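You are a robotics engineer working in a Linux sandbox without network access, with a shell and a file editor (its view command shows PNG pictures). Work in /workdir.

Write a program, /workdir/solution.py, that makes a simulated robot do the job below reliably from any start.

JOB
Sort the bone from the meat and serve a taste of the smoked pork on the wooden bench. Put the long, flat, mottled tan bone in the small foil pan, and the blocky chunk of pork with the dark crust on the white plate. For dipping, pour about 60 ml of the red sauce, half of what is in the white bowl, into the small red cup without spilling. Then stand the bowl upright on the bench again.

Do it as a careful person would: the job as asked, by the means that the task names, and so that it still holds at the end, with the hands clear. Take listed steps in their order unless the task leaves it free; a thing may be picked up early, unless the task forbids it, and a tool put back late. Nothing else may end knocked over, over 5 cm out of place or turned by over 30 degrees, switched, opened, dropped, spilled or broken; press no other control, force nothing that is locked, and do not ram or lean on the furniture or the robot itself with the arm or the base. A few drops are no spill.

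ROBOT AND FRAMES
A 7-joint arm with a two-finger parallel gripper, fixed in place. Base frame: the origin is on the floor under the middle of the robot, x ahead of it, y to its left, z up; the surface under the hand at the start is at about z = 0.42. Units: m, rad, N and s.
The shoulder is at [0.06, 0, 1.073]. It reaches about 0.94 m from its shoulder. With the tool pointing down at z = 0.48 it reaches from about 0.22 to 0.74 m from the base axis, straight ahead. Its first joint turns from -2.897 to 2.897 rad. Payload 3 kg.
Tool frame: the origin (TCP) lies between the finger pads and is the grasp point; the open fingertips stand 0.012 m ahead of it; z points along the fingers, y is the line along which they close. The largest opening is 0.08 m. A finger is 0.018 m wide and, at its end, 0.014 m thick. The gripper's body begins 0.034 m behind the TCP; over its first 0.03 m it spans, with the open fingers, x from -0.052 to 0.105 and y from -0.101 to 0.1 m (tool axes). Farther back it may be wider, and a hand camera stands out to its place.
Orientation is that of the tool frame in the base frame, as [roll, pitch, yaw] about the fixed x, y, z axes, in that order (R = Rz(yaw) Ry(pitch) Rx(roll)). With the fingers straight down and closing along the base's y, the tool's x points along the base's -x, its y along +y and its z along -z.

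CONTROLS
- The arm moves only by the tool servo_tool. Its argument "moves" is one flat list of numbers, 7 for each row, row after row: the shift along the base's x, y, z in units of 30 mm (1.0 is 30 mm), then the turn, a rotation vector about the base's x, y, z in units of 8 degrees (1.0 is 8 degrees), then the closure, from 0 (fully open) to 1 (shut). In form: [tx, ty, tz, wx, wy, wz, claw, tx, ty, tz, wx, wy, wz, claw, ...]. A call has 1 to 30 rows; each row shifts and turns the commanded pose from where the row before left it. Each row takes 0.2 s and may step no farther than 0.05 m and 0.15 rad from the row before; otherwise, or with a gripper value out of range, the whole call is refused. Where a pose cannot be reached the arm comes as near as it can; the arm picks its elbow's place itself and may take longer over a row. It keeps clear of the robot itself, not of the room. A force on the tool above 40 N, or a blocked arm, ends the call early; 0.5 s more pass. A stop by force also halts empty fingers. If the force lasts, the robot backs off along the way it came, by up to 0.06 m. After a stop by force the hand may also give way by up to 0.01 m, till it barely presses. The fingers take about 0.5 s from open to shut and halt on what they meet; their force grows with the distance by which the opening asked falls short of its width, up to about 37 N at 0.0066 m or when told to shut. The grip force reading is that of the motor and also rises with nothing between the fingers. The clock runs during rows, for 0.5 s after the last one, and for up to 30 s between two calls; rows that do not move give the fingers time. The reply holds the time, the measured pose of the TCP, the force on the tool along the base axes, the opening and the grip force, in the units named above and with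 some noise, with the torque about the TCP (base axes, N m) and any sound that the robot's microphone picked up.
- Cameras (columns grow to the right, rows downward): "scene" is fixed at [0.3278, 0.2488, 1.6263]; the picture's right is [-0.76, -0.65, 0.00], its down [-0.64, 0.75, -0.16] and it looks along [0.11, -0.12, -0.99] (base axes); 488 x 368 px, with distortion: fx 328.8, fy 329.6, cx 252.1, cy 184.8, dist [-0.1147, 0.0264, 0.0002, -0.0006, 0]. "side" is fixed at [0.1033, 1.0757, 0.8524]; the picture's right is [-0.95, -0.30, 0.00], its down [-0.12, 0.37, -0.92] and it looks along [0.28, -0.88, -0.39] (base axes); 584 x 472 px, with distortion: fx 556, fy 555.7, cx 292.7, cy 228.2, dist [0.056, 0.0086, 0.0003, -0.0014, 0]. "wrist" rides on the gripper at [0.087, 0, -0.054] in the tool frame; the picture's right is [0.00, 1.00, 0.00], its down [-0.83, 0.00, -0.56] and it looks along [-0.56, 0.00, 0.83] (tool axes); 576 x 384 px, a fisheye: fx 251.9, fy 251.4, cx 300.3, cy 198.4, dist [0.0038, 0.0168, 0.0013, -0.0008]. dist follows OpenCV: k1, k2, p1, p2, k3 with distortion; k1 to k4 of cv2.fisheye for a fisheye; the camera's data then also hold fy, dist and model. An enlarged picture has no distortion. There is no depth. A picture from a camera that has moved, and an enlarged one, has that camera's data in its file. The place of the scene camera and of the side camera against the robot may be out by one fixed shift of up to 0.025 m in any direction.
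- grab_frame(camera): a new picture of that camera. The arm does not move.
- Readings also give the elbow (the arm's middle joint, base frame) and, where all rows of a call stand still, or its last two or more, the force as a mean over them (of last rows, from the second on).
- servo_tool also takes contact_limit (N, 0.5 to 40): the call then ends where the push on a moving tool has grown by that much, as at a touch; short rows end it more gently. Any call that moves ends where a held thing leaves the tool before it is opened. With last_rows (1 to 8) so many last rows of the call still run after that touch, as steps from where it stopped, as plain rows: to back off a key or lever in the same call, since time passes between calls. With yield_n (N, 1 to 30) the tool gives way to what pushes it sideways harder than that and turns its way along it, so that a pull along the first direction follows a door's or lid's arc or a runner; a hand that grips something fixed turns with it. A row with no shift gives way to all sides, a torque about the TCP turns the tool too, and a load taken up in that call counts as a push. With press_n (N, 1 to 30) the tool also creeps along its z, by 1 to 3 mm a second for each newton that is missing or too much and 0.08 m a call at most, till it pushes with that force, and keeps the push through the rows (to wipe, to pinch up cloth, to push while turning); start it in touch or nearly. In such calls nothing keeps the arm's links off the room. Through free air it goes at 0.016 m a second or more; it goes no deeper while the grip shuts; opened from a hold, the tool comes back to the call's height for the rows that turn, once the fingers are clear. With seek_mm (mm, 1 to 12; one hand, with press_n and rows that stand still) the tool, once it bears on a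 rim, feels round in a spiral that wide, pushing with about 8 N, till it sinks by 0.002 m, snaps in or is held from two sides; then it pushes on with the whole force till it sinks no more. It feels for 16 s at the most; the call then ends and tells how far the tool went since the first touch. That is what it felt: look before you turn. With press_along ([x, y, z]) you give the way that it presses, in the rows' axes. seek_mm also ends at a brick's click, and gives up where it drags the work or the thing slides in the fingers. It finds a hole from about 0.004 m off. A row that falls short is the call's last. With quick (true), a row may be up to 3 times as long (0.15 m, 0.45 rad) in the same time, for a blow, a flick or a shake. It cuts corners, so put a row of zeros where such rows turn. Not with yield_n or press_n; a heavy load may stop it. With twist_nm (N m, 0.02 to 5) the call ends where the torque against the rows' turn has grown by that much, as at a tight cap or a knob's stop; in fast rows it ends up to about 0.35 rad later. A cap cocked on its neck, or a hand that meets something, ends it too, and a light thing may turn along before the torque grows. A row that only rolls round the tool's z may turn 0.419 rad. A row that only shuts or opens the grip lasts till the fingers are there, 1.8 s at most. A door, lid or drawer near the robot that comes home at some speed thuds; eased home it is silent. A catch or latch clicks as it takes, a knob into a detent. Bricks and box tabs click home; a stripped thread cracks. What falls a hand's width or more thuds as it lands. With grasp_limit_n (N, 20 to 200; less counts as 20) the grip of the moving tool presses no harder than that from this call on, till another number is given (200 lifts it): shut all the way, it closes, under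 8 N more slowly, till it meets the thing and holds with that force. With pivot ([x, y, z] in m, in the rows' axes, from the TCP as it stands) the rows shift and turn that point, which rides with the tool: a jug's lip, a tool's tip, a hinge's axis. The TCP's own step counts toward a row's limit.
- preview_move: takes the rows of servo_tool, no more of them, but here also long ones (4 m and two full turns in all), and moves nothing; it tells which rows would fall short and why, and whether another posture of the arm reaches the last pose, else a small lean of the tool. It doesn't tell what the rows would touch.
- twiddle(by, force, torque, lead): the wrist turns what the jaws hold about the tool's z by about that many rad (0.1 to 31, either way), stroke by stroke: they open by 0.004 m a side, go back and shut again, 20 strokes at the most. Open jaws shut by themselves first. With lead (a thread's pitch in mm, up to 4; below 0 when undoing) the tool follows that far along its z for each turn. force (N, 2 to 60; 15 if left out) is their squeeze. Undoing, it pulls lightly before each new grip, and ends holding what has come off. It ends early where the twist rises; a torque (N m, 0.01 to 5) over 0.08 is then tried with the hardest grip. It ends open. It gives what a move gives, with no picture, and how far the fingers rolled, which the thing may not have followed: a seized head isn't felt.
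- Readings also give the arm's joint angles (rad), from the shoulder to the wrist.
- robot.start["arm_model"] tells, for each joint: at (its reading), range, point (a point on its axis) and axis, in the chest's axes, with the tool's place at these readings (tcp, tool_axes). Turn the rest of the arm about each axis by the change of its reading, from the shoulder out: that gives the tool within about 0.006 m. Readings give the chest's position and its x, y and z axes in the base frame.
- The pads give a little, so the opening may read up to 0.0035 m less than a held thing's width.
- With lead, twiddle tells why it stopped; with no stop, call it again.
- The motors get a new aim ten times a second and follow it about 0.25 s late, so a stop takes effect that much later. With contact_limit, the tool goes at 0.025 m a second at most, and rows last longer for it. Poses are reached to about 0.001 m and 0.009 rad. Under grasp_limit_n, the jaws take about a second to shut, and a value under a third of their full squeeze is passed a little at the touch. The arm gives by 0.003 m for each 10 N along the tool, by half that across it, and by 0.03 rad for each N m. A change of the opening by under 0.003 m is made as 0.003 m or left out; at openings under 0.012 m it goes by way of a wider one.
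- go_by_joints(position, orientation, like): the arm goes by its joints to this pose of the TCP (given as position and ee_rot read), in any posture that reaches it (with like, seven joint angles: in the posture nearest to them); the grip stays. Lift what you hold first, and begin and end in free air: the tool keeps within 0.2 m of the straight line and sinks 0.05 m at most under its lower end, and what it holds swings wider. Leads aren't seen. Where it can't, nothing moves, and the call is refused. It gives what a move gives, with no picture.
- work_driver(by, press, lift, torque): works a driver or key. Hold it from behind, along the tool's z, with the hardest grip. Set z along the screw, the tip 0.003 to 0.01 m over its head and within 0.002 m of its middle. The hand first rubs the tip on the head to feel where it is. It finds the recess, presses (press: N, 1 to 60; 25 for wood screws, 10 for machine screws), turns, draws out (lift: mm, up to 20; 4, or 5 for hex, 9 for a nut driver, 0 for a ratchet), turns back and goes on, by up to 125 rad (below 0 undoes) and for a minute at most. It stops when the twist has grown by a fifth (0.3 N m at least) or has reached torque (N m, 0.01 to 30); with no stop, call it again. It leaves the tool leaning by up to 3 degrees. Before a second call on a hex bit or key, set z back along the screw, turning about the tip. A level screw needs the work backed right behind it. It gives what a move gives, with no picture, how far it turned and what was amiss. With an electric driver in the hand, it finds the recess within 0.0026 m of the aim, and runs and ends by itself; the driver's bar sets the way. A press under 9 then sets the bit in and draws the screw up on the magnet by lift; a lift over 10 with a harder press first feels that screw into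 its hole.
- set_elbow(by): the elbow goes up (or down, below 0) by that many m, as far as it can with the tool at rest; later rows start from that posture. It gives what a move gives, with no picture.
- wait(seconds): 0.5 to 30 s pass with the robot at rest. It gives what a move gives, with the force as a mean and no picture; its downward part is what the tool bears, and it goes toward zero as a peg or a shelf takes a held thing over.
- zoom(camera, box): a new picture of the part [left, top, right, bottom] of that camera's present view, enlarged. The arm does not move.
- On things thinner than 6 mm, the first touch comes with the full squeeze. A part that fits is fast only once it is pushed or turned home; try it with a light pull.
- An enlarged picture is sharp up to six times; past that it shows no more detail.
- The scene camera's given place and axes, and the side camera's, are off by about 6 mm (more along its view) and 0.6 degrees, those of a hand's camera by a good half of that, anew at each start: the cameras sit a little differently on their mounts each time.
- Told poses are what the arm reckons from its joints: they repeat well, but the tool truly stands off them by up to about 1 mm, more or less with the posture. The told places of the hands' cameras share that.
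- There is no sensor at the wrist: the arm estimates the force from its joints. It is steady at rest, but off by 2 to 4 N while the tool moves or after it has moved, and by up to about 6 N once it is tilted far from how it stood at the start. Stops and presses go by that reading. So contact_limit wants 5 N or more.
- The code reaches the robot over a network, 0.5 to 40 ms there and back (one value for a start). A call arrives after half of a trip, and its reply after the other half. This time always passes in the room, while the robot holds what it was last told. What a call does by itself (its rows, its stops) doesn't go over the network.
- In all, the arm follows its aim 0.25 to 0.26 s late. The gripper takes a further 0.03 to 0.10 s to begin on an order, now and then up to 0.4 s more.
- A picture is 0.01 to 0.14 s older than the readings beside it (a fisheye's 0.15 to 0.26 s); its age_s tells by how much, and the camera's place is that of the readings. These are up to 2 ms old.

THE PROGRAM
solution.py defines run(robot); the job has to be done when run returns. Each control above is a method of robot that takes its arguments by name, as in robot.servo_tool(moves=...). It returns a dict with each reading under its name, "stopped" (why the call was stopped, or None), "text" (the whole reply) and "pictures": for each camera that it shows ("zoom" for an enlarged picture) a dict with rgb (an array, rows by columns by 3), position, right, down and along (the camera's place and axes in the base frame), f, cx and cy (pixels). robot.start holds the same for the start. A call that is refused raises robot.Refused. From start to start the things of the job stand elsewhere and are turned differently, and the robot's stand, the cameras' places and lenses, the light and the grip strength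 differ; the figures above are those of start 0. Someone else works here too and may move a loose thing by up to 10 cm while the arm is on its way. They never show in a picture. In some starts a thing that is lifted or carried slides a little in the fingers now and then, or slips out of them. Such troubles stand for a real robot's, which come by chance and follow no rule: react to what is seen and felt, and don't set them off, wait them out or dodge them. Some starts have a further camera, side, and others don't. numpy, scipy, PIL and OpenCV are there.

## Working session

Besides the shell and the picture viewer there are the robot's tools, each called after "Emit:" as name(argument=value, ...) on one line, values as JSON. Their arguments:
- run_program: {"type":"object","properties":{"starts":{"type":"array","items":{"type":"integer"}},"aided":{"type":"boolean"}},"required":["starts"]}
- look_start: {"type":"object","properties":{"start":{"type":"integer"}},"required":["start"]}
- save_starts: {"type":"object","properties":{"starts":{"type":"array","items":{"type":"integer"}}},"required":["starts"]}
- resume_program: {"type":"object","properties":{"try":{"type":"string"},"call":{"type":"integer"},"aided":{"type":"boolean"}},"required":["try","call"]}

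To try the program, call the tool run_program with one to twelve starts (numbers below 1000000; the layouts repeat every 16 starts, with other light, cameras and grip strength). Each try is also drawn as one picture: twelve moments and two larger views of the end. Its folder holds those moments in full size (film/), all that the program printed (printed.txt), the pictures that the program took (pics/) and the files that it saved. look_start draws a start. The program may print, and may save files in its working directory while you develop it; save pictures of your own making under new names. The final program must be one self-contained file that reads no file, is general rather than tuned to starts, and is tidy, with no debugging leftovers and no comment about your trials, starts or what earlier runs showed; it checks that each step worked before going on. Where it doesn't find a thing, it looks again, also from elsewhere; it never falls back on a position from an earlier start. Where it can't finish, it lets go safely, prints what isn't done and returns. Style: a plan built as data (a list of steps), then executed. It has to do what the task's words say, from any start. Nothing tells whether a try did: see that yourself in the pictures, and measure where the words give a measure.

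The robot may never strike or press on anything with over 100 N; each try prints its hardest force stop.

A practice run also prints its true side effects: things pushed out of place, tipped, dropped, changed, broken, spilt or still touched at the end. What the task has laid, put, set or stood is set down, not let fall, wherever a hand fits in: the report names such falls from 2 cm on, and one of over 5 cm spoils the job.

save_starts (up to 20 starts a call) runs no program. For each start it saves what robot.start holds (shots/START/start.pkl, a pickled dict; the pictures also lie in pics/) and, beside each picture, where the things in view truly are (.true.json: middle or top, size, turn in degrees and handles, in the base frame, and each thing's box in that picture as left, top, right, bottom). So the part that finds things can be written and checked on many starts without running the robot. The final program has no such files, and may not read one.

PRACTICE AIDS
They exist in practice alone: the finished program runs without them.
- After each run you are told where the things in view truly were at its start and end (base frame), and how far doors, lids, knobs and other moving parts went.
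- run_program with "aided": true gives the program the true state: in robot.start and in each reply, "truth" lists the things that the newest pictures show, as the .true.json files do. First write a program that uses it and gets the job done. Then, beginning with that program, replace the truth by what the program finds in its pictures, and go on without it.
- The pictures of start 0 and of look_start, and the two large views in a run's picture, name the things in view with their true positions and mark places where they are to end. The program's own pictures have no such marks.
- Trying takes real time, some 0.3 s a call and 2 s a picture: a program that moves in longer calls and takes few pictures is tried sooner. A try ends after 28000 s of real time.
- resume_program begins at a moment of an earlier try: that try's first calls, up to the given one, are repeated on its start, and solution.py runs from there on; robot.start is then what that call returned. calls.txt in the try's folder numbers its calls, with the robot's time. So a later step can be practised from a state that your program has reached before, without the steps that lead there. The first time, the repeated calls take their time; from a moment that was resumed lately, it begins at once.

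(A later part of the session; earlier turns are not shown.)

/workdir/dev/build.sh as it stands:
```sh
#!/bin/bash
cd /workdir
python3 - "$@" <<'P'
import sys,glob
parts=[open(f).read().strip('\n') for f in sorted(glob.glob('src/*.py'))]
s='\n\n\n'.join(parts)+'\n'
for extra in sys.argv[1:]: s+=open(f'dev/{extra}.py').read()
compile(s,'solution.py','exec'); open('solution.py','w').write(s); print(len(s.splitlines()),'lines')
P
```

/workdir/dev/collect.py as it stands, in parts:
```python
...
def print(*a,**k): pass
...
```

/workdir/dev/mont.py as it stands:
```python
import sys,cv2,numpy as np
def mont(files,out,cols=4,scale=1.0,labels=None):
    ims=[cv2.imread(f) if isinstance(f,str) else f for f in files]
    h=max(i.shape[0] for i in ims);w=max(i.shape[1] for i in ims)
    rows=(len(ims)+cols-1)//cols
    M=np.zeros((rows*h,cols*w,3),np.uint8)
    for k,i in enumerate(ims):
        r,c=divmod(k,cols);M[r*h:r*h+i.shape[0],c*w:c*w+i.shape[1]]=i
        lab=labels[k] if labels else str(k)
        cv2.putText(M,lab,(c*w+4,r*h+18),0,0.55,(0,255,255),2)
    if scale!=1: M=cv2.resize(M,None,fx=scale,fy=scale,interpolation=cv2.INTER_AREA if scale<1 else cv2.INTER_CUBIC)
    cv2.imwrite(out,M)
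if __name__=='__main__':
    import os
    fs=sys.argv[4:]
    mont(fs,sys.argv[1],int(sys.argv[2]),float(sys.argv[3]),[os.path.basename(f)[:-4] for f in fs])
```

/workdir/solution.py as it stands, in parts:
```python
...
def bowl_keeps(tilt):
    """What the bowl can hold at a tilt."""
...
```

Emit:
run_program(starts=[110,111,112,113,114,115,116,117,118,119,120,121], aided=false)

```text
start 110: the program ran to its end; ended at 478 s after 200 calls; force stops 0; side effects: none; picture: runs/048_start110/film.png
truly, at the start (base frame, m): shoulder bone middle [0.38, 0.436, 0.426], turned 0.0 degrees; small foil water pan middle [0.623, 0.351, 0.445], turned -92.0 degrees; piece of pork middle [0.566, 0.142, 0.447], turned -117.0 degrees; side plate middle [0.539, -0.22, 0.43], turned -27.0 degrees; sauce bowl middle [0.359, 0.177, 0.451], turned -73.0 degrees; ramekin middle [0.58, 0.038, 0.443], turned 179.0 degrees; right deck bench top [0.49, -0.15, 0.42], turned -90.0 degrees
truly, at the end (base frame, m): shoulder bone middle [0.626, 0.36, 0.43], turned 75.0 degrees; small foil water pan middle [0.623, 0.351, 0.445], turned -93.0 degrees; piece of pork middle [0.535, -0.218, 0.453], turned -114.0 degrees; side plate middle [0.539, -0.22, 0.43], turned -27.0 degrees; sauce bowl middle [0.358, 0.18, 0.451], turned -81.0 degrees; ramekin middle [0.58, 0.038, 0.443], turned 179.0 degrees; right deck bench top [0.49, -0.15, 0.42], turned -90.0 degrees
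Trying to put the bone in the foil pan: a move was stopped in row 6: the held thing left the tool.
While letting go: the bone slipped out of the fingers.
About 65 ml of sauce are in the cup.
The job is done.

start 111: the program ran to its end; ended at 464 s after 182 calls; force stops 0; side effects: none; picture: runs/048_start111/film.png
truly, at the start (base frame, m): shoulder bone middle [0.357, 0.25, 0.426], turned 148.0 degrees; small foil water pan middle [0.633, 0.303, 0.445], turned -82.0 degrees; piece of pork middle [0.641, 0.053, 0.447], turned 149.0 degrees; side plate middle [0.523, -0.462, 0.43], turned 32.0 degrees; sauce bowl middle [0.394, 0.049, 0.451], turned -180.0 degrees; ramekin middle [0.433, -0.197, 0.443], turned -30.0 degrees; right deck bench top [0.49, -0.15, 0.42], turned -90.0 degrees; meat claw middle [0.45, 0.391, 0.431], turned -90.0 degrees
truly, at the end (base frame, m): shoulder bone middle [0.633, 0.304, 0.43], turned -82.0 degrees; small foil water pan middle [0.633, 0.303, 0.445], turned -82.0 degrees; piece of pork middle [0.525, -0.463, 0.453], turned 137.0 degrees; side plate middle [0.523, -0.462, 0.43], turned 32.0 degrees; sauce bowl middle [0.396, 0.047, 0.451], turned -173.0 degrees; ramekin middle [0.433, -0.197, 0.443], turned -30.0 degrees; right deck bench top [0.49, -0.15, 0.42], turned -90.0 degrees
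About 55 ml of sauce are in the cup.
The job is done.

start 112: the program ran to its end; ended at 455 s after 184 calls; force stops 0; side effects: none; picture: runs/048_start112/film.png
truly, at the start (base frame, m): shoulder bone middle [0.347, 0.209, 0.426], turned 2.0 degrees; small foil water pan middle [0.603, 0.352, 0.445], turned -119.0 degrees; piece of pork middle [0.59, 0.064, 0.447], turned -133.0 degrees; side plate middle [0.579, -0.309, 0.43], turned 96.0 degrees; sauce bowl middle [0.428, 0.021, 0.451], turned -75.0 degrees; ramekin middle [0.336, -0.188, 0.443], turned -35.0 degrees; right deck bench top [0.49, 0.15, 0.42], turned -90.0 degrees
truly, at the end (base frame, m): shoulder bone middle [0.609, 0.351, 0.43], turned 44.0 degrees; small foil water pan middle [0.603, 0.352, 0.445], turned -119.0 degrees; piece of pork middle [0.576, -0.309, 0.453], turned -120.0 degrees; side plate middle [0.579, -0.309, 0.43], turned 96.0 degrees; sauce bowl middle [0.429, 0.02, 0.451], turned -74.0 degrees; ramekin middle [0.336, -0.188, 0.443], turned -35.0 degrees; right deck bench top [0.49, 0.15, 0.42], turned -90.0 degrees
About 59 ml of sauce are in the cup.
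The job is done.

start 113: the program ran to its end; ended at 543 s after 242 calls; force stops 1, the hardest at 40 N; side effects: spilled 6 ml or g; something was spilt; picture: runs/048_start113/film.png
truly, at the start (base frame, m): shoulder bone middle [0.35, 0.168, 0.426], turned -61.0 degrees; small foil water pan middle [0.627, 0.258, 0.445], turned 82.0 degrees; piece of pork middle [0.574, -0.279, 0.447], turned 174.0 degrees; side plate middle [0.408, -0.557, 0.43], turned -87.0 degrees; sauce bowl middle [0.448, -0.096, 0.451], turned -155.0 degrees; ramekin middle [0.364, -0.28, 0.443], turned -176.0 degrees; right deck bench top [0.49, -0.1, 0.42], turned -90.0 degrees
truly, at the end (base frame, m): shoulder bone middle [0.622, 0.261, 0.43], turned -95.0 degrees; small foil water pan middle [0.627, 0.258, 0.445], turned 82.0 degrees; piece of pork middle [0.409, -0.558, 0.453], turned 122.0 degrees; side plate middle [0.408, -0.557, 0.43], turned -87.0 degrees; sauce bowl middle [0.444, -0.088, 0.451], turned -158.0 degrees; ramekin middle [0.364, -0.28, 0.443], turned -176.0 degrees; right deck bench top [0.49, -0.1, 0.42], turned -90.0 degrees
Trying to put the pork on the plate: a move was stopped in row 5: the held thing left the tool.
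While letting go: the pork slipped out of the fingers.
Trying to put the pork on the plate: a move was stopped in row 5: the held thing left the tool.
While letting go: the pork slipped out of the fingers.
Trying to put the pork on the plate: a move was stopped in row 4: the held thing left the tool.
While letting go: the pork slipped out of the fingers.
Trying to pour the sauce and stand the bowl: a move was stopped in row 22: the force on the tool passed its limit at 40 N (the readings are from after the stop).
While letting go: the bowl slipped out of the fingers.
About 54 ml of sauce are in the cup.
The job is done.

start 114: the program ran to its end; ended at 443 s after 183 calls; force stops 0; side effects: none; picture: runs/048_start114/film.png
truly, at the start (base frame, m): shoulder bone middle [0.38, 0.331, 0.426], turned 0.0 degrees; small foil water pan middle [0.58, 0.331, 0.445], turned -90.0 degrees; piece of pork middle [0.552, 0.071, 0.447], turned 69.0 degrees; side plate middle [0.509, -0.326, 0.43], turned 142.0 degrees; sauce bowl middle [0.354, 0.138, 0.451], turned -103.0 degrees; ramekin middle [0.492, -0.07, 0.443], turned -146.0 degrees; right deck bench top [0.49, -0.25, 0.42], turned -90.0 degrees
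truly, at the end (base frame, m): shoulder bone middle [0.579, 0.334, 0.43], turned 91.0 degrees; small foil water pan middle [0.58, 0.331, 0.445], turned -90.0 degrees; piece of pork middle [0.512, -0.331, 0.453], turned 58.0 degrees; side plate middle [0.509, -0.326, 0.43], turned 142.0 degrees; sauce bowl middle [0.355, 0.138, 0.451], turned -103.0 degrees; ramekin middle [0.492, -0.07, 0.443], turned -146.0 degrees; right deck bench top [0.49, -0.25, 0.42], turned -90.0 degrees
About 62 ml of sauce are in the cup.
The job is done.

start 115: the program ran to its end; ended at 464 s after 185 calls; force stops 0; side effects: none; picture: runs/048_start115/film.png
truly, at the start (base frame, m): shoulder bone middle [0.462, 0.315, 0.426], turned -165.0 degrees; small foil water pan middle [0.661, 0.305, 0.445], turned -85.0 degrees; piece of pork middle [0.63, 0.021, 0.447], turned 51.0 degrees; side plate middle [0.573, -0.381, 0.43], turned 153.0 degrees; sauce bowl middle [0.441, 0.143, 0.451], turned -123.0 degrees; ramekin middle [0.508, -0.08, 0.443], turned 29.0 degrees; right deck bench top [0.54, -0.1, 0.42], turned -90.0 degrees; meat claw middle [0.5, 0.61, 0.431], turned -90.0 degrees
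truly, at the end (base frame, m): shoulder bone middle [0.65, 0.294, 0.43], turned 94.0 degrees; small foil water pan middle [0.661, 0.305, 0.445], turned -85.0 degrees; piece of pork middle [0.57, -0.384, 0.453], turned 56.0 degrees; side plate middle [0.573, -0.381, 0.43], turned 153.0 degrees; sauce bowl middle [0.44, 0.142, 0.451], turned -124.0 degrees; ramekin middle [0.508, -0.08, 0.443], turned 29.0 degrees; right deck bench top [0.54, -0.1, 0.42], turned -90.0 degrees
About 56 ml of sauce are in the cup.
The job is done.

start 116: the program ran to its end; ended at 451 s after 186 calls; force stops 0; side effects: none; picture: runs/048_start116/film.png
truly, at the start (base frame, m): shoulder bone middle [0.609, -0.038, 0.426], turned 40.0 degrees; small foil water pan middle [0.721, -0.17, 0.445], turned -135.0 degrees; piece of pork middle [0.545, -0.289, 0.447], turned -82.0 degrees; side plate middle [0.161, -0.519, 0.43], turned -63.0 degrees; sauce bowl middle [0.436, -0.175, 0.451], turned 55.0 degrees; ramekin middle [0.351, -0.359, 0.443], turned 47.0 degrees; right deck bench top [0.311, -0.453, 0.42], turned -135.0 degrees; meat claw middle [0.79, 0.083, 0.431], turned -135.0 degrees
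truly, at the end (base frame, m): shoulder bone middle [0.713, -0.18, 0.43], turned 18.0 degrees; small foil water pan middle [0.721, -0.17, 0.445], turned -135.0 degrees; piece of pork middle [0.161, -0.517, 0.453], turned -79.0 degrees; side plate middle [0.161, -0.519, 0.43], turned -63.0 degrees; sauce bowl middle [0.436, -0.175, 0.451], turned 59.0 degrees; ramekin middle [0.351, -0.359, 0.443], turned 47.0 degrees; right deck bench top [0.311, -0.453, 0.42], turned -135.0 degrees
About 56 ml of sauce are in the cup.
The job is done.

start 117: the program ran to its end; ended at 586 s after 240 calls; force stops 0; side effects: spilled 16 ml or g; something was spilt; picture: runs/048_start117/film.png
truly, at the start (base frame, m): shoulder bone middle [0.445, 0.293, 0.426], turned -87.0 degrees; small foil water pan middle [0.611, 0.421, 0.445], turned 11.0 degrees; piece of pork middle [0.545, 0.265, 0.447], turned 168.0 degrees; side plate middle [0.615, -0.348, 0.43], turned 93.0 degrees; sauce bowl middle [0.392, 0.062, 0.451], turned 136.0 degrees; ramekin middle [0.563, 0.009, 0.443], turned 65.0 degrees; right deck bench top [0.49, 0.15, 0.42], turned -90.0 degrees
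truly, at the end (base frame, m): shoulder bone middle [0.613, 0.411, 0.43], turned 0.0 degrees; small foil water pan middle [0.611, 0.421, 0.445], turned 11.0 degrees; piece of pork middle [0.616, -0.349, 0.453], turned 59.0 degrees; side plate middle [0.615, -0.348, 0.43], turned 93.0 degrees; sauce bowl middle [0.393, 0.066, 0.451], turned 129.0 degrees; ramekin middle [0.563, 0.009, 0.443], turned 65.0 degrees; right deck bench top [0.49, 0.15, 0.42], turned -90.0 degrees
Trying to pour the sauce and stand the bowl: the bowl is sliding out of the fingers.
About 57 ml of sauce are in the cup.
The job is done.

start 118: the program ran to its end; ended at 476 s after 187 calls; force stops 0; side effects: none; picture: runs/048_start118/film.png
truly, at the start (base frame, m): shoulder bone middle [0.38, 0.437, 0.426], turned 0.0 degrees; small foil water pan middle [0.58, 0.437, 0.445], turned -90.0 degrees; piece of pork middle [0.623, 0.082, 0.447], turned 73.0 degrees; side plate middle [0.554, -0.351, 0.43], turned 2.0 degrees; sauce bowl middle [0.411, 0.159, 0.451], turned -49.0 degrees; ramekin middle [0.329, -0.067, 0.443], turned -100.0 degrees; right deck bench top [0.49, -0.15, 0.42], turned -90.0 degrees
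truly, at the end (base frame, m): shoulder bone middle [0.572, 0.433, 0.43], turned -72.0 degrees; small foil water pan middle [0.58, 0.437, 0.445], turned -90.0 degrees; piece of pork middle [0.555, -0.352, 0.453], turned 59.0 degrees; side plate middle [0.554, -0.351, 0.43], turned 2.0 degrees; sauce bowl middle [0.412, 0.158, 0.451], turned -53.0 degrees; ramekin middle [0.329, -0.067, 0.443], turned -100.0 degrees; right deck bench top [0.49, -0.15, 0.42], turned -90.0 degrees
About 54 ml of sauce are in the cup.
The job is done.

start 119: the program ran to its end; ended at 426 s after 181 calls; force stops 0; side effects: none; picture: runs/048_start119/film.png
truly, at the start (base frame, m): shoulder bone middle [0.336, 0.529, 0.426], turned 38.0 degrees; small foil water pan middle [0.542, 0.487, 0.445], turned -76.0 degrees; piece of pork middle [0.606, 0.186, 0.447], turned 171.0 degrees; side plate middle [0.54, -0.155, 0.43], turned 142.0 degrees; sauce bowl middle [0.442, 0.255, 0.451], turned -166.0 degrees; ramekin middle [0.399, 0.095, 0.443], turned -25.0 degrees; right deck bench top [0.49, 0.25, 0.42], turned -90.0 degrees
truly, at the end (base frame, m): shoulder bone middle [0.542, 0.487, 0.43], turned 76.0 degrees; small foil water pan middle [0.541, 0.487, 0.445], turned -76.0 degrees; piece of pork middle [0.541, -0.158, 0.453], turned 162.0 degrees; side plate middle [0.54, -0.155, 0.43], turned 142.0 degrees; sauce bowl middle [0.441, 0.255, 0.451], turned -156.0 degrees; ramekin middle [0.351, 0.15, 0.443], turned -26.0 degrees; right deck bench top [0.49, 0.25, 0.42], turned -90.0 degrees
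About 61 ml of sauce are in the cup.
The job is done.

start 120: the program ran to its end; ended at 525 s after 208 calls; force stops 0; side effects: none; picture: runs/048_start120/film.png
truly, at the start (base frame, m): shoulder bone middle [0.41, 0.389, 0.426], turned -4.0 degrees; small foil water pan middle [0.63, 0.372, 0.445], turned -90.0 degrees; piece of pork middle [0.629, 0.144, 0.447], turned -42.0 degrees; side plate middle [0.432, -0.29, 0.43], turned -70.0 degrees; sauce bowl middle [0.444, 0.236, 0.451], turned -84.0 degrees; ramekin middle [0.398, 0.021, 0.443], turned -42.0 degrees; right deck bench top [0.54, -0.1, 0.42], turned -90.0 degrees
truly, at the end (base frame, m): shoulder bone middle [0.636, 0.367, 0.43], turned 84.0 degrees; small foil water pan middle [0.63, 0.372, 0.445], turned -90.0 degrees; piece of pork middle [0.432, -0.29, 0.453], turned -40.0 degrees; side plate middle [0.432, -0.29, 0.43], turned -70.0 degrees; sauce bowl middle [0.443, 0.237, 0.451], turned -81.0 degrees; ramekin middle [0.398, 0.021, 0.443], turned -42.0 degrees; right deck bench top [0.54, -0.1, 0.42], turned -90.0 degrees
About 81 ml of sauce are in the cup.
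The job is done.

start 121: the program ran to its end; ended at 452 s after 187 calls; force stops 0; side effects: none; picture: runs/048_start121/film.png
truly, at the start (base frame, m): shoulder bone middle [0.355, 0.303, 0.426], turned 13.0 degrees; small foil water pan middle [0.58, 0.368, 0.445], turned -90.0 degrees; piece of pork middle [0.623, 0.056, 0.447], turned 49.0 degrees; side plate middle [0.384, -0.342, 0.43], turned 31.0 degrees; sauce bowl middle [0.417, 0.145, 0.451], turned 72.0 degrees; ramekin middle [0.486, -0.051, 0.443], turned -125.0 degrees; right deck bench top [0.49, -0.15, 0.42], turned -90.0 degrees
truly, at the end (base frame, m): shoulder bone middle [0.582, 0.37, 0.43], turned 86.0 degrees; small foil water pan middle [0.58, 0.368, 0.445], turned -90.0 degrees; piece of pork middle [0.387, -0.346, 0.453], turned 43.0 degrees; side plate middle [0.384, -0.342, 0.43], turned 31.0 degrees; sauce bowl middle [0.418, 0.143, 0.451], turned 73.0 degrees; ramekin middle [0.486, -0.051, 0.443], turned -125.0 degrees; right deck bench top [0.49, -0.15, 0.42], turned -90.0 degrees
About 58 ml of sauce are in the cup.
The job is done.
```

```bash
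cd /workdir && cp solution.py /workdir/dev/solution_v1.py && ls runs/048_start113 && ls runs/048_start113/pics | wc -l && tail -75 runs/048_start113/calls.txt | cut -c1-170; cat dev/tail.py; cat dev/slides.py; cat dev/lg.py
```

```text
calls.txt
film
film.png
pics
printed.txt
solution.py
164
168 334.6 s servo_tool
169 337.8 s servo_tool
170 337.8 s grab_frame
171 341.4 s servo_tool
172 341.4 s grab_frame
173 344.0 s servo_tool
174 344.0 s grab_frame
175 347.0 s servo_tool
176 347.0 s grab_frame
177 349.6 s servo_tool
178 349.6 s grab_frame
179 352.3 s servo_tool
180 352.3 s grab_frame
181 354.4 s servo_tool
182 358.9 s wait
183 364.2 s servo_tool
184 370.8 s servo_tool
185 373.9 s servo_tool
186 380.6 s servo_tool
187 387.1 s servo_tool
188 393.6 s servo_tool
189 395.8 s servo_tool
190 395.8 s grab_frame
191 395.9 s zoom
192 396.2 s grab_frame
193 397.5 s preview_move
194 404.0 s servo_tool
195 410.5 s servo_tool
196 417.0 s servo_tool
197 418.5 s servo_tool
198 418.5 s grab_frame
199 426.1 s servo_tool
200 429.1 s servo_tool
201 429.1 s grab_frame
202 434.6 s servo_tool
203 434.6 s grab_frame
204 437.2 s servo_tool
205 437.2 s grab_frame
206 439.9 s servo_tool
207 439.9 s grab_frame
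208 442.5 s servo_tool
209 442.5 s grab_frame
210 444.6 s servo_tool
211 449.1 s wait
212 455.7 s servo_tool
213 456.4 s servo_tool
214 462.9 s servo_tool
215 466.0 s servo_tool
216 472.5 s servo_tool
217 479.1 s servo_tool
218 485.6 s servo_tool
219 487.7 s servo_tool
220 487.7 s grab_frame
221 487.8 s zoom
222 489.1 s servo_tool
223 495.6 s servo_tool
224 502.1 s servo_tool
225 508.6 s servo_tool
226 515.2 s servo_tool
227 519.7 s servo_tool
228 519.7 s grab_frame
229 521.7 s servo_tool
230 521.7 s preview_move
231 528.2 s servo_tool
232 530.3 s servo_tool
233 533.4 s servo_tool
234 535.0 s servo_tool
235 536.1 s servo_tool
236 538.2 s servo_tool
237 538.2 s grab_frame
238 538.3 s zoom
239 541.0 s servo_tool
240 541.0 s grab_frame
241 541.1 s zoom
242 542.7 s servo_tool


# ======== development logging
import pickle as _pk, time as _tm, traceback as _tb
_LOG=[]; _TXT=[]; _T={}
_N={'bone':'shoulder bone','pan':'small foil water pan','pork':'piece of pork','bowl':'sauce bowl','cup':'ramekin','plate':'side plate'}
_J=[None]
def _say(*a): _TXT.append(f"{_J[0].arm.state['t'] if _J[0] else 0:6.1f} "+' '.join(str(x) for x in a))
class _R:
    def __init__(s,r): s.r=r; s.start=r.start; s.Refused=r.Refused; s.n=0
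    def __getattr__(s,k):
        def f(**kw):
            o=getattr(s.r,k)(**kw); s.n+=1
            for t in o.get('truth',[]): _T[t['name']]=t
            if k=='servo_tool':
                _TXT.append(f"   #{s.n} t{o['t']:.1f} n{len(kw['moves'])//7} p{o['position']} e{o['ee_rot']} F{o['force']} gap{o['finger_gap']} {o['finger_force']} {(o['stopped'] or '')[:110]} {[ (q,o[q]) for q in o if 'reach' in q]}")
            if k=='preview_move' and 'would fall short' in o: _TXT.append('   preview: '+str(o['would fall short'])[:170])
            return o
        return f
_view=Job.view
def _v(self,picture):
    v=_view(self,picture)
    if not _LOG or _LOG[-1]['view']['data'] is not picture:
        _LOG.append(dict(call=self.robot.n,t=self.arm.state['t'],view=dict(data=picture,white=v.white,mount=self.mount,tool=(v.tool.p,v.tool.R.as_quat()),boxes=v.boxes,bowl=None if v.bowl is None else tuple(v.bowl)),truth=dict(_T),step=_S[-1],things={k:tuple(t) for k,t in self.things.items()}))
    return v
Job.view=_v
_S=['']
_locate=locate
def locate(name,views,centre,reach,base=BENCH):
    th=_locate(name,views,centre,reach,base); t=_T.get(_N[name]); e=''
    if t:
        per={'bone':360,'pan':180,'pork':90}.get(name)
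        e=f"err {np.linalg.norm(th.xy-t['centre'][:2])*1e3:.0f}"+(f"/{wrap(np.degrees(th.yaw)-t['yaw'],per):+.0f}" if per else '')
    _say(f"see[{len(_LOG)-1}] {name} r{reach[0]} {np.round(th.xy,3)} {np.degrees(th.yaw):.0f} s{th.score:.2f}{'' if th.score>=SURE[name] else ' LOW'} z{views[0].tool.p[2]:.3f} {e}")
    return th
_fit=fit_rim
def fit_rim(view,name,rim,*a):
    q,r=_fit(view,name,rim,*a); t=_T.get(_N[name])
    _say(f"rim[{len(_LOG)-1}] {name} {np.round(r.centre,4)} moved {np.round((r.centre-rim.centre)*1e3,1)} tilt {np.degrees(np.arccos(np.clip(r.axis[2],-1,1))):.1f} (was {np.degrees(np.arccos(np.clip(rim.axis[2],-1,1))):.1f}) q{q:.2f}",(t['centre'],t['tilt']) if t else '')
    return q,r
_si=sauce_in
def sauce_in(*a):
    r=_si(*a); _say('sauce',a[1],r); return r
def _wrap(f):
    def g(job,*a):
        _J[0]=job; _S.append(f.__name__+str(a)); _say('==',f.__name__,a)
        try: return f(job,*a)
        except Trouble as e: _say('TROUBLE',e); raise
        finally:
            if f.__name__=='calibrate': _say('mount',np.round(job.mount*1e3,1))
    return g
PLAN=[(t,[(_wrap(a[0]),*a[1:]) for a in acts]) for t,acts in PLAN]
_run=run
def run(robot):
    for t in robot.start.get('truth',[]): _T[t['name']]=t
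    try: _run(_R(robot))
    except Exception: print(_tb.format_exc()[-700:])
    finally:
        open('log.txt','w').write('\n'.join(_TXT)+'\n'); _pk.dump(_LOG,open('log.pkl','wb'))
import sys,glob,pickle,numpy as np
from scipy.spatial.transform import Rotation
for f in sorted(sum((glob.glob(f'runs/{a}*/log.pkl') for a in sys.argv[1:]),[])):
    L=pickle.load(open(f,'rb')); last=None; t0=None; out=[]
    for i,e in enumerate(L):
        if e['view']['bowl'] is None: last=None; continue
        t=e['truth'].get('sauce bowl'); p,q=e['view']['tool']; c=Rotation.from_quat(q).inv().apply(np.array(t['centre'])-p)*1e3
        if last is None: t0=e['t']
        elif np.linalg.norm(c-last)>2.5: out.append(f"[{lt-t0:.0f}-{e['t']-t0:.0f}s {np.round(c-last).astype(int)} tilt{t['tilt']}]")
        last=c; lt=e['t']
    if out: print(f.split('/')[1],*out)
import pickle,glob,sys,numpy as np,cv2
sys.path.insert(0,'/workdir/dev')
from mont import mont
exec('\n'.join(open(f).read() for f in sorted(glob.glob('/workdir/src/*.py'))))
N={'bone':'shoulder bone','pan':'small foil water pan','pork':'piece of pork','bowl':'sauce bowl','cup':'ramekin','plate':'side plate'}
def load(run):
    L=pickle.load(open(glob.glob(f'/workdir/runs/{run}/log.pkl')[-1],'rb'))
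    for e in L:
        v=e['view']; e['v']=View(v['data'],v['white'],v['mount'],Pose(v['tool'][0],Rotation.from_quat(v['tool'][1])),v['boxes'],None if v['bowl'] is None else Rim(*v['bowl']))
        e['things']={k:Thing(*t) for k,t in e['things'].items()}
    return L
def show(L,idx,out='/workdir/view/a.png',cols=3,scale=1):
    mont([L[i]['v'].data['rgb'][:,:,::-1].copy() for i in idx],out,cols,scale,[str(i) for i in idx])
if __name__=='__main__':
    L=load(sys.argv[1]); show(L,[int(x) for x in sys.argv[4:]],cols=int(sys.argv[2]),scale=float(sys.argv[3]))
```

View /workdir/runs/048_start120/film.png

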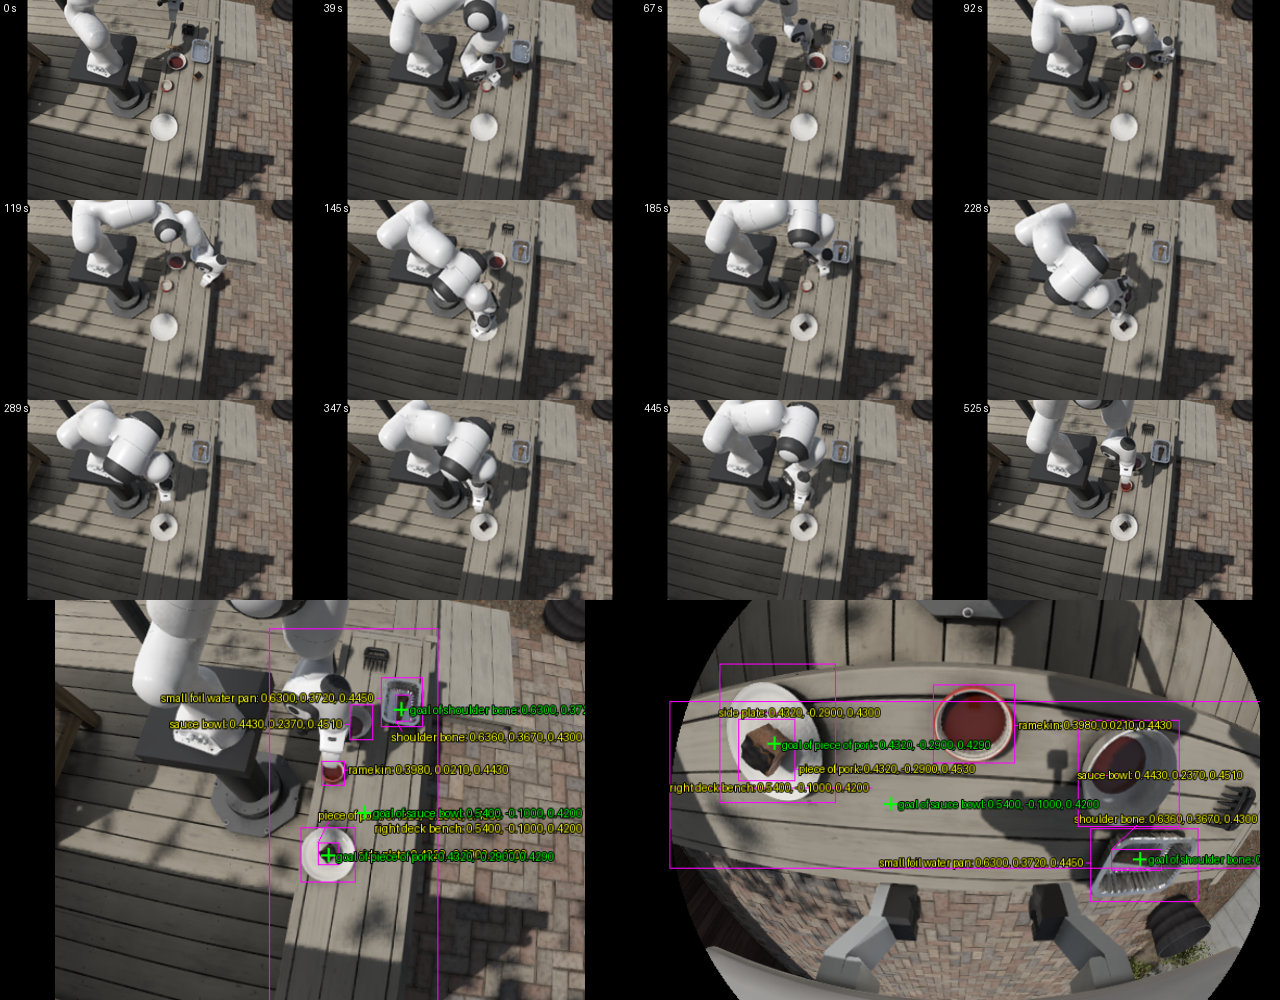

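```bash
cd /workdir && dev/build.sh tail
```

```text
1382 lines
```

Emit:
run_program(starts=[113,117,120], aided=true)

```text
start 113: the program ran to its end; ended at 440 s after 176 calls; force stops 0; side effects: none; picture: runs/049_start113/film.png
truly, at the start (base frame, m): shoulder bone middle [0.35, 0.168, 0.426], turned -61.0 degrees; small foil water pan middle [0.627, 0.258, 0.445], turned 82.0 degrees; piece of pork middle [0.574, -0.279, 0.447], turned 174.0 degrees; side plate middle [0.408, -0.557, 0.43], turned -87.0 degrees; sauce bowl middle [0.448, -0.096, 0.451], turned -155.0 degrees; ramekin middle [0.364, -0.28, 0.443], turned -176.0 degrees; right deck bench top [0.49, -0.1, 0.42], turned -90.0 degrees
truly, at the end (base frame, m): shoulder bone middle [0.621, 0.256, 0.43], turned -95.0 degrees; small foil water pan middle [0.627, 0.258, 0.445], turned 82.0 degrees; piece of pork middle [0.408, -0.559, 0.453], turned 122.0 degrees; side plate middle [0.408, -0.557, 0.43], turned -87.0 degrees; sauce bowl middle [0.447, -0.095, 0.451], turned -158.0 degrees; ramekin middle [0.364, -0.28, 0.443], turned -176.0 degrees; right deck bench top [0.49, -0.1, 0.42], turned -90.0 degrees
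About 62 ml of sauce are in the cup.
The job is done.

start 117: the program ran to its end; ended at 465 s after 207 calls; force stops 0; side effects: none; picture: runs/049_start117/film.png
truly, at the start (base frame, m): shoulder bone middle [0.445, 0.293, 0.426], turned -87.0 degrees; small foil water pan middle [0.611, 0.421, 0.445], turned 11.0 degrees; piece of pork middle [0.545, 0.265, 0.447], turned 168.0 degrees; side plate middle [0.615, -0.348, 0.43], turned 93.0 degrees; sauce bowl middle [0.392, 0.062, 0.451], turned 136.0 degrees; ramekin middle [0.563, 0.009, 0.443], turned 65.0 degrees; right deck bench top [0.49, 0.15, 0.42], turned -90.0 degrees
truly, at the end (base frame, m): shoulder bone middle [0.612, 0.41, 0.43], turned -1.0 degrees; small foil water pan middle [0.611, 0.421, 0.445], turned 11.0 degrees; piece of pork middle [0.618, -0.351, 0.453], turned 58.0 degrees; side plate middle [0.615, -0.348, 0.43], turned 93.0 degrees; sauce bowl middle [0.393, 0.063, 0.451], turned 129.0 degrees; ramekin middle [0.563, 0.009, 0.443], turned 65.0 degrees; right deck bench top [0.49, 0.15, 0.42], turned -90.0 degrees
Trying to put the pork on the plate: a move was stopped in row 6: the held thing left the tool.
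While letting go: the pork slipped out of the fingers.
About 59 ml of sauce are in the cup.
The job is done.

start 120: the program ran to its end; ended at 519 s after 204 calls; force stops 0; side effects: none; picture: runs/049_start120/film.png
truly, at the start (base frame, m): shoulder bone middle [0.41, 0.389, 0.426], turned -4.0 degrees; small foil water pan middle [0.63, 0.372, 0.445], turned -90.0 degrees; piece of pork middle [0.629, 0.144, 0.447], turned -42.0 degrees; side plate middle [0.432, -0.29, 0.43], turned -70.0 degrees; sauce bowl middle [0.444, 0.236, 0.451], turned -84.0 degrees; ramekin middle [0.398, 0.021, 0.443], turned -42.0 degrees; right deck bench top [0.54, -0.1, 0.42], turned -90.0 degrees
truly, at the end (base frame, m): shoulder bone middle [0.628, 0.376, 0.43], turned 84.0 degrees; small foil water pan middle [0.63, 0.372, 0.445], turned -90.0 degrees; piece of pork middle [0.433, -0.291, 0.453], turned -128.0 degrees; side plate middle [0.432, -0.29, 0.43], turned -70.0 degrees; sauce bowl middle [0.444, 0.238, 0.451], turned -82.0 degrees; ramekin middle [0.398, 0.021, 0.443], turned -42.0 degrees; right deck bench top [0.54, -0.1, 0.42], turned -90.0 degrees
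About 79 ml of sauce are in the cup.
The job is done.
```

```bash
cd /workdir && sed -n '/== take_bowl/,$p' runs/049_start120/log.txt | grep -v "^   #" | grep -vE "^ *[0-9.]+ rim\[[0-9]+\] bowl" | cut -c1-190; echo; sed -n '/== take_bowl/,$p' runs/049_start120/log.txt | grep -E "rim\[[0-9]+\] bowl" | awk 'NR%4==2' | cut -c1-190
```

```text
 148.4 == take_bowl ()
 152.5 see[28] cup r0.12 [0.397 0.021] 0 s0.92 z0.610 err 1
 155.2 see[29] bowl r0.12 [0.443 0.234] 0 s0.75 z0.610 err 2
 156.4 see[30] bowl r0.12 [0.443 0.235] 0 s0.72 z0.610 err 1
 156.4 sauce bowl 113.42348352330083
 160.0 see[32] bowl r0.12 [0.443 0.234] 0 s0.64 z0.515 err 2
 160.0 see[33] bowl r0.03 [0.443 0.236] 0 s0.63 z0.515 err 1
 164.4 see[34] bowl r0.1 [0.442 0.234] 0 s0.13 LOW z0.469 err 3
 179.7 == pour ()
 200.4 see[36] cup r0.12 [0.398 0.02 ] 0 s0.91 z0.610 err 1
 237.7 rim[40] cup [0.3984 0.0228 0.4652] moved [ 0.4  2.8 -0.8] tilt 0.0 (was 0.0) q0.53 ([0.398, 0.021, 0.443], 0)
 240.5 rim[41] cup [0.3977 0.0224 0.4658] moved [-0.3  2.4 -0.2] tilt 0.0 (was 0.0) q0.52 ([0.398, 0.021, 0.443], 0)
 243.3 rim[42] cup [0.3979 0.0234 0.4648] moved [-0.1  3.4 -1.2] tilt 0.0 (was 0.0) q0.48 ([0.398, 0.021, 0.443], 0)
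 246.1 rim[43] cup [0.3977 0.0217 0.4661] moved [-0.3  1.7  0.1] tilt 0.0 (was 0.0) q0.51 ([0.398, 0.021, 0.443], 0)
 248.8 rim[44] cup [0.3981 0.0226 0.4648] moved [ 0.1  2.6 -1.2] tilt 0.0 (was 0.0) q0.55 ([0.398, 0.021, 0.443], 0)
 292.2 see[45] cup r0.12 [0.398 0.021] 0 s0.89 z0.610 err 0
 292.2 rim[46] cup [0.398  0.0212 0.4656] moved [ 0.   0.2 -0.4] tilt 0.0 (was 0.0) q0.91 ([0.398, 0.021, 0.443], 0)
 292.2 sauce cup 45.16831841042015
 331.6 rim[50] cup [0.3981 0.0226 0.4654] moved [ 0.1  1.6 -0.6] tilt 0.0 (was 0.0) q0.59 ([0.398, 0.021, 0.443], 0)
 334.4 rim[51] cup [0.4006 0.0272 0.4603] moved [ 2.6  6.2 -5.7] tilt 0.0 (was 0.0) q0.37 ([0.398, 0.021, 0.443], 0)
 374.9 see[52] cup r0.12 [0.398 0.021] 0 s0.88 z0.611 err 0
 374.9 rim[53] cup [0.398  0.0212 0.4653] moved [-0.   0.2 -0.7] tilt 0.0 (was 0.0) q0.89 ([0.398, 0.021, 0.443], 0)
 374.9 sauce cup 46.09516565473141
 418.7 rim[57] cup [0.3981 0.0231 0.4649] moved [ 0.1  2.1 -1.1] tilt 0.0 (was 0.0) q0.53 ([0.398, 0.021, 0.443], 0)
 421.6 rim[58] cup [0.398  0.023  0.4643] moved [ 0.   2.  -1.7] tilt 0.0 (was 0.0) q0.56 ([0.398, 0.021, 0.443], 0)
 424.3 rim[59] cup [0.3979 0.0231 0.4647] moved [-0.1  2.1 -1.3] tilt 0.0 (was 0.0) q0.58 ([0.398, 0.021, 0.443], 0)
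 427.3 rim[60] cup [0.3984 0.0236 0.4637] moved [ 0.4  2.6 -2.3] tilt 0.0 (was 0.0) q0.64 ([0.398, 0.021, 0.443], 0)
 473.9 see[61] cup r0.12 [0.398 0.021] 0 s0.88 z0.611 err 0
 473.9 rim[62] cup [0.3979 0.0211 0.4655] moved [-0.1  0.1 -0.5] tilt 0.0 (was 0.0) q0.91 ([0.398, 0.021, 0.443], 0)
 473.9 sauce cup 80.530825965992
 473.9 == stand_bowl ()
 512.3 == sauce_served ()
 514.4 see[64] bowl r0.12 [0.443 0.239] 0 s0.67 z0.610 err 1
 514.4 sauce bowl 29.39637140503925
 517.4 see[66] cup r0.12 [0.397 0.021] 0 s0.92 z0.610 err 1
 517.4 rim[67] cup [0.3977 0.0208 0.4659] moved [ 0.7 -0.2 -0.1] tilt 0.0 (was 0.0) q0.91 ([0.398, 0.021, 0.443], 0)
 517.4 sauce cup 78.66234436796181
 517.4 == clear_away ()

 172.0 rim[35] bowl [0.4415 0.2289 0.5005] moved [-1.6 -4.8 -3.2] tilt 4.7 (was 1.1) q0.70 ([0.444, 0.229, 0.47], 5)
 200.4 rim[37] bowl [0.3901 0.0852 0.6264] moved [ 0.2 -1.1  0.6] tilt 0.9 (was 0.3) q0.71 ([0.392, 0.087, 0.595], 0)
 223.0 rim[38] bowl [ 0.3908 -0.0844  0.5627] moved [ 0.2  1.2 -0.2] tilt 0.5 (was 0.2) q0.71 ([0.392, -0.083, 0.532], 1)
 233.8 rim[39] bowl [ 0.3925 -0.0597  0.5367] moved [ 0.4 -0.1 -0.9] tilt 24.4 (was 24.9) q0.67 ([0.393, -0.071, 0.508], 24)
 237.7 rim[40] bowl [ 0.3933 -0.056   0.5408] moved [0.  0.5 0.5] tilt 30.2 (was 30.4) q0.67 ([0.393, -0.071, 0.514], 30)
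 240.5 rim[41] bowl [ 0.3926 -0.0553  0.5399] moved [-0.3 -0.3  0.2] tilt 32.6 (was 32.4) q0.67 ([0.393, -0.071, 0.513], 33)
 243.3 rim[42] bowl [ 0.393  -0.0539  0.5407] moved [ 0.2 -0.3  0.3] tilt 34.7 (was 34.9) q0.67 ([0.393, -0.07, 0.514], 35)
 246.1 rim[43] bowl [ 0.3929 -0.0513  0.5414] moved [ 0.   0.2 -0.3] tilt 36.7 (was 36.7) q0.66 ([0.393, -0.069, 0.516], 37)
 248.8 rim[44] bowl [ 0.3938 -0.0498  0.5424] moved [-0.1 -0.1 -0.1] tilt 39.0 (was 39.3) q0.67 ([0.394, -0.068, 0.518], 39)
 292.2 rim[47] bowl [0.3712 0.0792 0.626 ] moved [-0.1 -0.2  0.5] tilt 0.3 (was 0.2) q0.74 ([0.372, 0.081, 0.595], 0)
 315.2 rim[48] bowl [ 0.3906 -0.0846  0.5631] moved [-0.2  0.1 -0.2] tilt 0.3 (was 0.2) q0.71 ([0.392, -0.083, 0.532], 0)
 325.9 rim[49] bowl [ 0.3931 -0.0581  0.5378] moved [ 0.1  0.2 -0.5] tilt 24.9 (was 25.2) q0.66 ([0.394, -0.07, 0.51], 25)
 331.6 rim[50] bowl [ 0.3936 -0.0513  0.5423] moved [0.3 0.  0.4] tilt 36.2 (was 36.3) q0.69 ([0.394, -0.068, 0.516], 36)
 334.4 rim[51] bowl [ 0.3991 -0.0525  0.5398] moved [ 5.3 -2.8 -2.1] tilt 41.7 (was 38.6) q0.40 ([0.394, -0.068, 0.517], 39)
 374.9 rim[54] bowl [0.3677 0.0865 0.6157] moved [ 0.5  0.4 -0.5] tilt 1.5 (was 0.2) q0.36 ([0.366, 0.08, 0.601], 8)
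 401.1 rim[55] bowl [ 0.3925 -0.0852  0.5627] moved [ 0.2  0.2 -0.2] tilt 0.4 (was 0.1) q0.66 ([0.394, -0.084, 0.531], 0)
 411.7 rim[56] bowl [ 0.3936 -0.0579  0.538 ] moved [ 0.  -0.  -0.7] tilt 24.6 (was 25.1) q0.67 ([0.394, -0.07, 0.509], 25)
 418.7 rim[57] bowl [ 0.3945 -0.0489  0.5428] moved [ 1.7 -0.6  0.8] tilt 40.2 (was 40.3) q0.58 ([0.393, -0.067, 0.518], 40)
 421.6 rim[58] bowl [ 0.3946 -0.046   0.5453] moved [-0.2  0.   0.2] tilt 42.9 (was 42.7) q0.68 ([0.395, -0.066, 0.521], 43)
 424.3 rim[59] bowl [ 0.3938 -0.0445  0.5438] moved [-0.1 -0.1 -0. ] tilt 44.4 (was 44.6) q0.66 ([0.394, -0.065, 0.521], 45)
 427.3 rim[60] bowl [ 0.394  -0.0416  0.5454] moved [ 0.1  0.  -0.1] tilt 47.1 (was 47.0) q0.68 ([0.394, -0.063, 0.523], 47)
 495.9 rim[63] bowl [0.4428 0.2342 0.5636] moved [-0.5 -0.3  0.3] tilt 0.2 (was 0.1) q0.72 ([0.444, 0.236, 0.533], 0)
 514.4 rim[65] bowl [0.4434 0.2365 0.4816] moved [ 0.4 -2.5  0.6] tilt 0.0 (was 0.0) q0.87 ([0.444, 0.238, 0.451], 0)
```

```bash
cd /workdir && grep -E "rim\[(50|51|54|55|57)\]" runs/049_start120/log.txt | cut -c1-190; python3 dev/lg.py 049_start120 2 1 50 51 54 57; python3 -c "
import solution as s, numpy as np
print([(d,round(s.bowl_keeps(np.radians(d)))) for d in range(28,56,2)])"; sed -n '/rim\[50\] cup/,/see\[52\]/p' runs/049_start120/log.txt | grep "#" | cut -c1-200
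```

```text
 331.6 rim[50] bowl [ 0.3936 -0.0513  0.5423] moved [0.3 0.  0.4] tilt 36.2 (was 36.3) q0.69 ([0.394, -0.068, 0.516], 36)
 331.6 rim[50] bowl [ 0.3936 -0.0513  0.5423] moved [-0.  0. -0.] tilt 36.2 (was 36.2) q0.69 ([0.394, -0.068, 0.516], 36)
 331.6 rim[50] bowl [ 0.4015 -0.0572  0.5203] moved [  8.   -5.9 -22. ] tilt 43.0 (was 36.2) q0.46 ([0.394, -0.068, 0.516], 36)
 331.6 rim[50] bowl [ 0.3936 -0.0513  0.5423] moved [-0.  0. -0.] tilt 36.2 (was 36.2) q0.69 ([0.394, -0.068, 0.516], 36)
 331.6 rim[50] cup [0.3981 0.0226 0.4654] moved [ 0.1  1.6 -0.6] tilt 0.0 (was 0.0) q0.59 ([0.398, 0.021, 0.443], 0)
 334.4 rim[51] bowl [ 0.3991 -0.0525  0.5398] moved [ 5.3 -2.8 -2.1] tilt 41.7 (was 38.6) q0.40 ([0.394, -0.068, 0.517], 39)
 334.4 rim[51] bowl [ 0.4001 -0.053   0.5398] moved [ 6.3 -3.3 -2.2] tilt 41.3 (was 38.6) q0.42 ([0.394, -0.068, 0.517], 39)
 334.4 rim[51] bowl [ 0.4004 -0.0549  0.5236] moved [  0.3  -1.9 -16.1] tilt 43.3 (was 41.3) q0.43 ([0.394, -0.068, 0.517], 39)
 334.4 rim[51] bowl [ 0.401  -0.0552  0.5261] moved [ 0.6 -0.3  2.5] tilt 43.0 (was 43.3) q0.42 ([0.394, -0.068, 0.517], 39)
 334.4 rim[51] cup [0.4006 0.0272 0.4603] moved [ 2.6  6.2 -5.7] tilt 0.0 (was 0.0) q0.37 ([0.398, 0.021, 0.443], 0)
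 374.9 rim[54] bowl [0.3677 0.0865 0.6157] moved [ 0.5  0.4 -0.5] tilt 1.5 (was 0.2) q0.36 ([0.366, 0.08, 0.601], 8)
 374.9 rim[54] bowl [0.3635 0.0735 0.6321] moved [ -3.7 -12.6  16. ] tilt 7.9 (was 0.2) q0.74 ([0.366, 0.08, 0.601], 8)
 374.9 rim[54] bowl [0.3635 0.0737 0.6321] moved [ 0.   0.2 -0.1] tilt 7.9 (was 7.9) q0.76 ([0.366, 0.08, 0.601], 8)
 374.9 rim[54] bowl [0.3637 0.073  0.6324] moved [ 0.2 -0.6  0.4] tilt 8.0 (was 7.9) q0.75 ([0.366, 0.08, 0.601], 8)
 401.1 rim[55] bowl [ 0.3925 -0.0852  0.5627] moved [ 0.2  0.2 -0.2] tilt 0.4 (was 0.1) q0.66 ([0.394, -0.084, 0.531], 0)
 401.1 rim[55] bowl [ 0.3925 -0.086   0.563 ] moved [ 0.  -0.8  0.3] tilt 0.4 (was 0.4) q0.68 ([0.394, -0.084, 0.531], 0)
 401.1 rim[55] bowl [ 0.3925 -0.086   0.563 ] moved [-0. -0. -0.] tilt 0.4 (was 0.4) q0.68 ([0.394, -0.084, 0.531], 0)
 401.1 rim[55] bowl [ 0.3925 -0.086   0.5631] moved [-0. -0.  0.] tilt 0.4 (was 0.4) q0.68 ([0.394, -0.084, 0.531], 0)
 418.7 rim[57] bowl [ 0.3945 -0.0489  0.5428] moved [ 1.7 -0.6  0.8] tilt 40.2 (was 40.3) q0.58 ([0.393, -0.067, 0.518], 40)
 418.7 rim[57] bowl [ 0.3932 -0.0481  0.542 ] moved [-1.4  0.8 -0.9] tilt 40.1 (was 40.2) q0.68 ([0.393, -0.067, 0.518], 40)
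 418.7 rim[57] bowl [ 0.3931 -0.0481  0.542 ] moved [-0. -0.  0.] tilt 40.1 (was 40.1) q0.67 ([0.393, -0.067, 0.518], 40)
 418.7 rim[57] bowl [ 0.3931 -0.0481  0.5422] moved [-0.  -0.   0.3] tilt 40.2 (was 40.1) q0.67 ([0.393, -0.067, 0.518], 40)
 418.7 rim[57] cup [0.3981 0.0231 0.4649] moved [ 0.1  2.1 -1.1] tilt 0.0 (was 0.0) q0.53 ([0.398, 0.021, 0.443], 0)
[(28, 161), (30, 141), (32, 123), (34, 107), (36, 93), (38, 80), (40, 69), (42, 60), (44, 51), (46, 43), (48, 37), (50, 31), (52, 25), (54, 21)]
   #143 t334.4 n5 p[0.3898, -0.1105, 0.5693] e[-2.775, 0.018, 3.037] F[-1.1, -2.3, -4.1] gap0.0038 35.9  []
   #145 t342.2 n30 p[0.3883, -0.1258, 0.5644] e[-3.079, 0.071, -3.126] F[-1.9, -2.3, -4.6] gap0.0038 36.0  []
   #146 t343.6 n4 p[0.3882, -0.1267, 0.5642] e[-3.084, 0.078, -3.121] F[-1.2, -0.7, -3.9] gap0.0038 36.2  []
   #147 t350.1 n30 p[0.3865, -0.1514, 0.5594] e[2.845, 0.103, 3.138] F[-2.8, -0.6, -2.9] gap0.0038 35.8  []
   #148 t353.2 n13 p[0.3865, -0.157, 0.5567] e[2.756, 0.105, 3.119] F[-2.8, -0.8, -3.0] gap0.0038 36.0  []
   #149 t359.8 n30 p[0.3886, -0.1202, 0.571] e[2.749, 0.103, -3.058] F[-2.3, 0.2, -3.5] gap0.0038 36.1  []
   #150 t366.5 n30 p[0.3963, -0.0374, 0.5936] e[2.756, 0.105, -2.822] F[-4.1, -1.3, -3.0] gap0.0038 36.1  []
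   #151 t373.0 n30 p[0.3987, 0.019, 0.6092] e[2.759, 0.108, -2.658] F[-3.4, 0.1, -4.6] gap0.0038 35.9  []
   #152 t374.9 n7 p[0.3979, 0.0204, 0.6105] e[2.754, 0.103, -2.658] F[-2.8, -1.4, -3.8] gap0.0038 35.5  []
```

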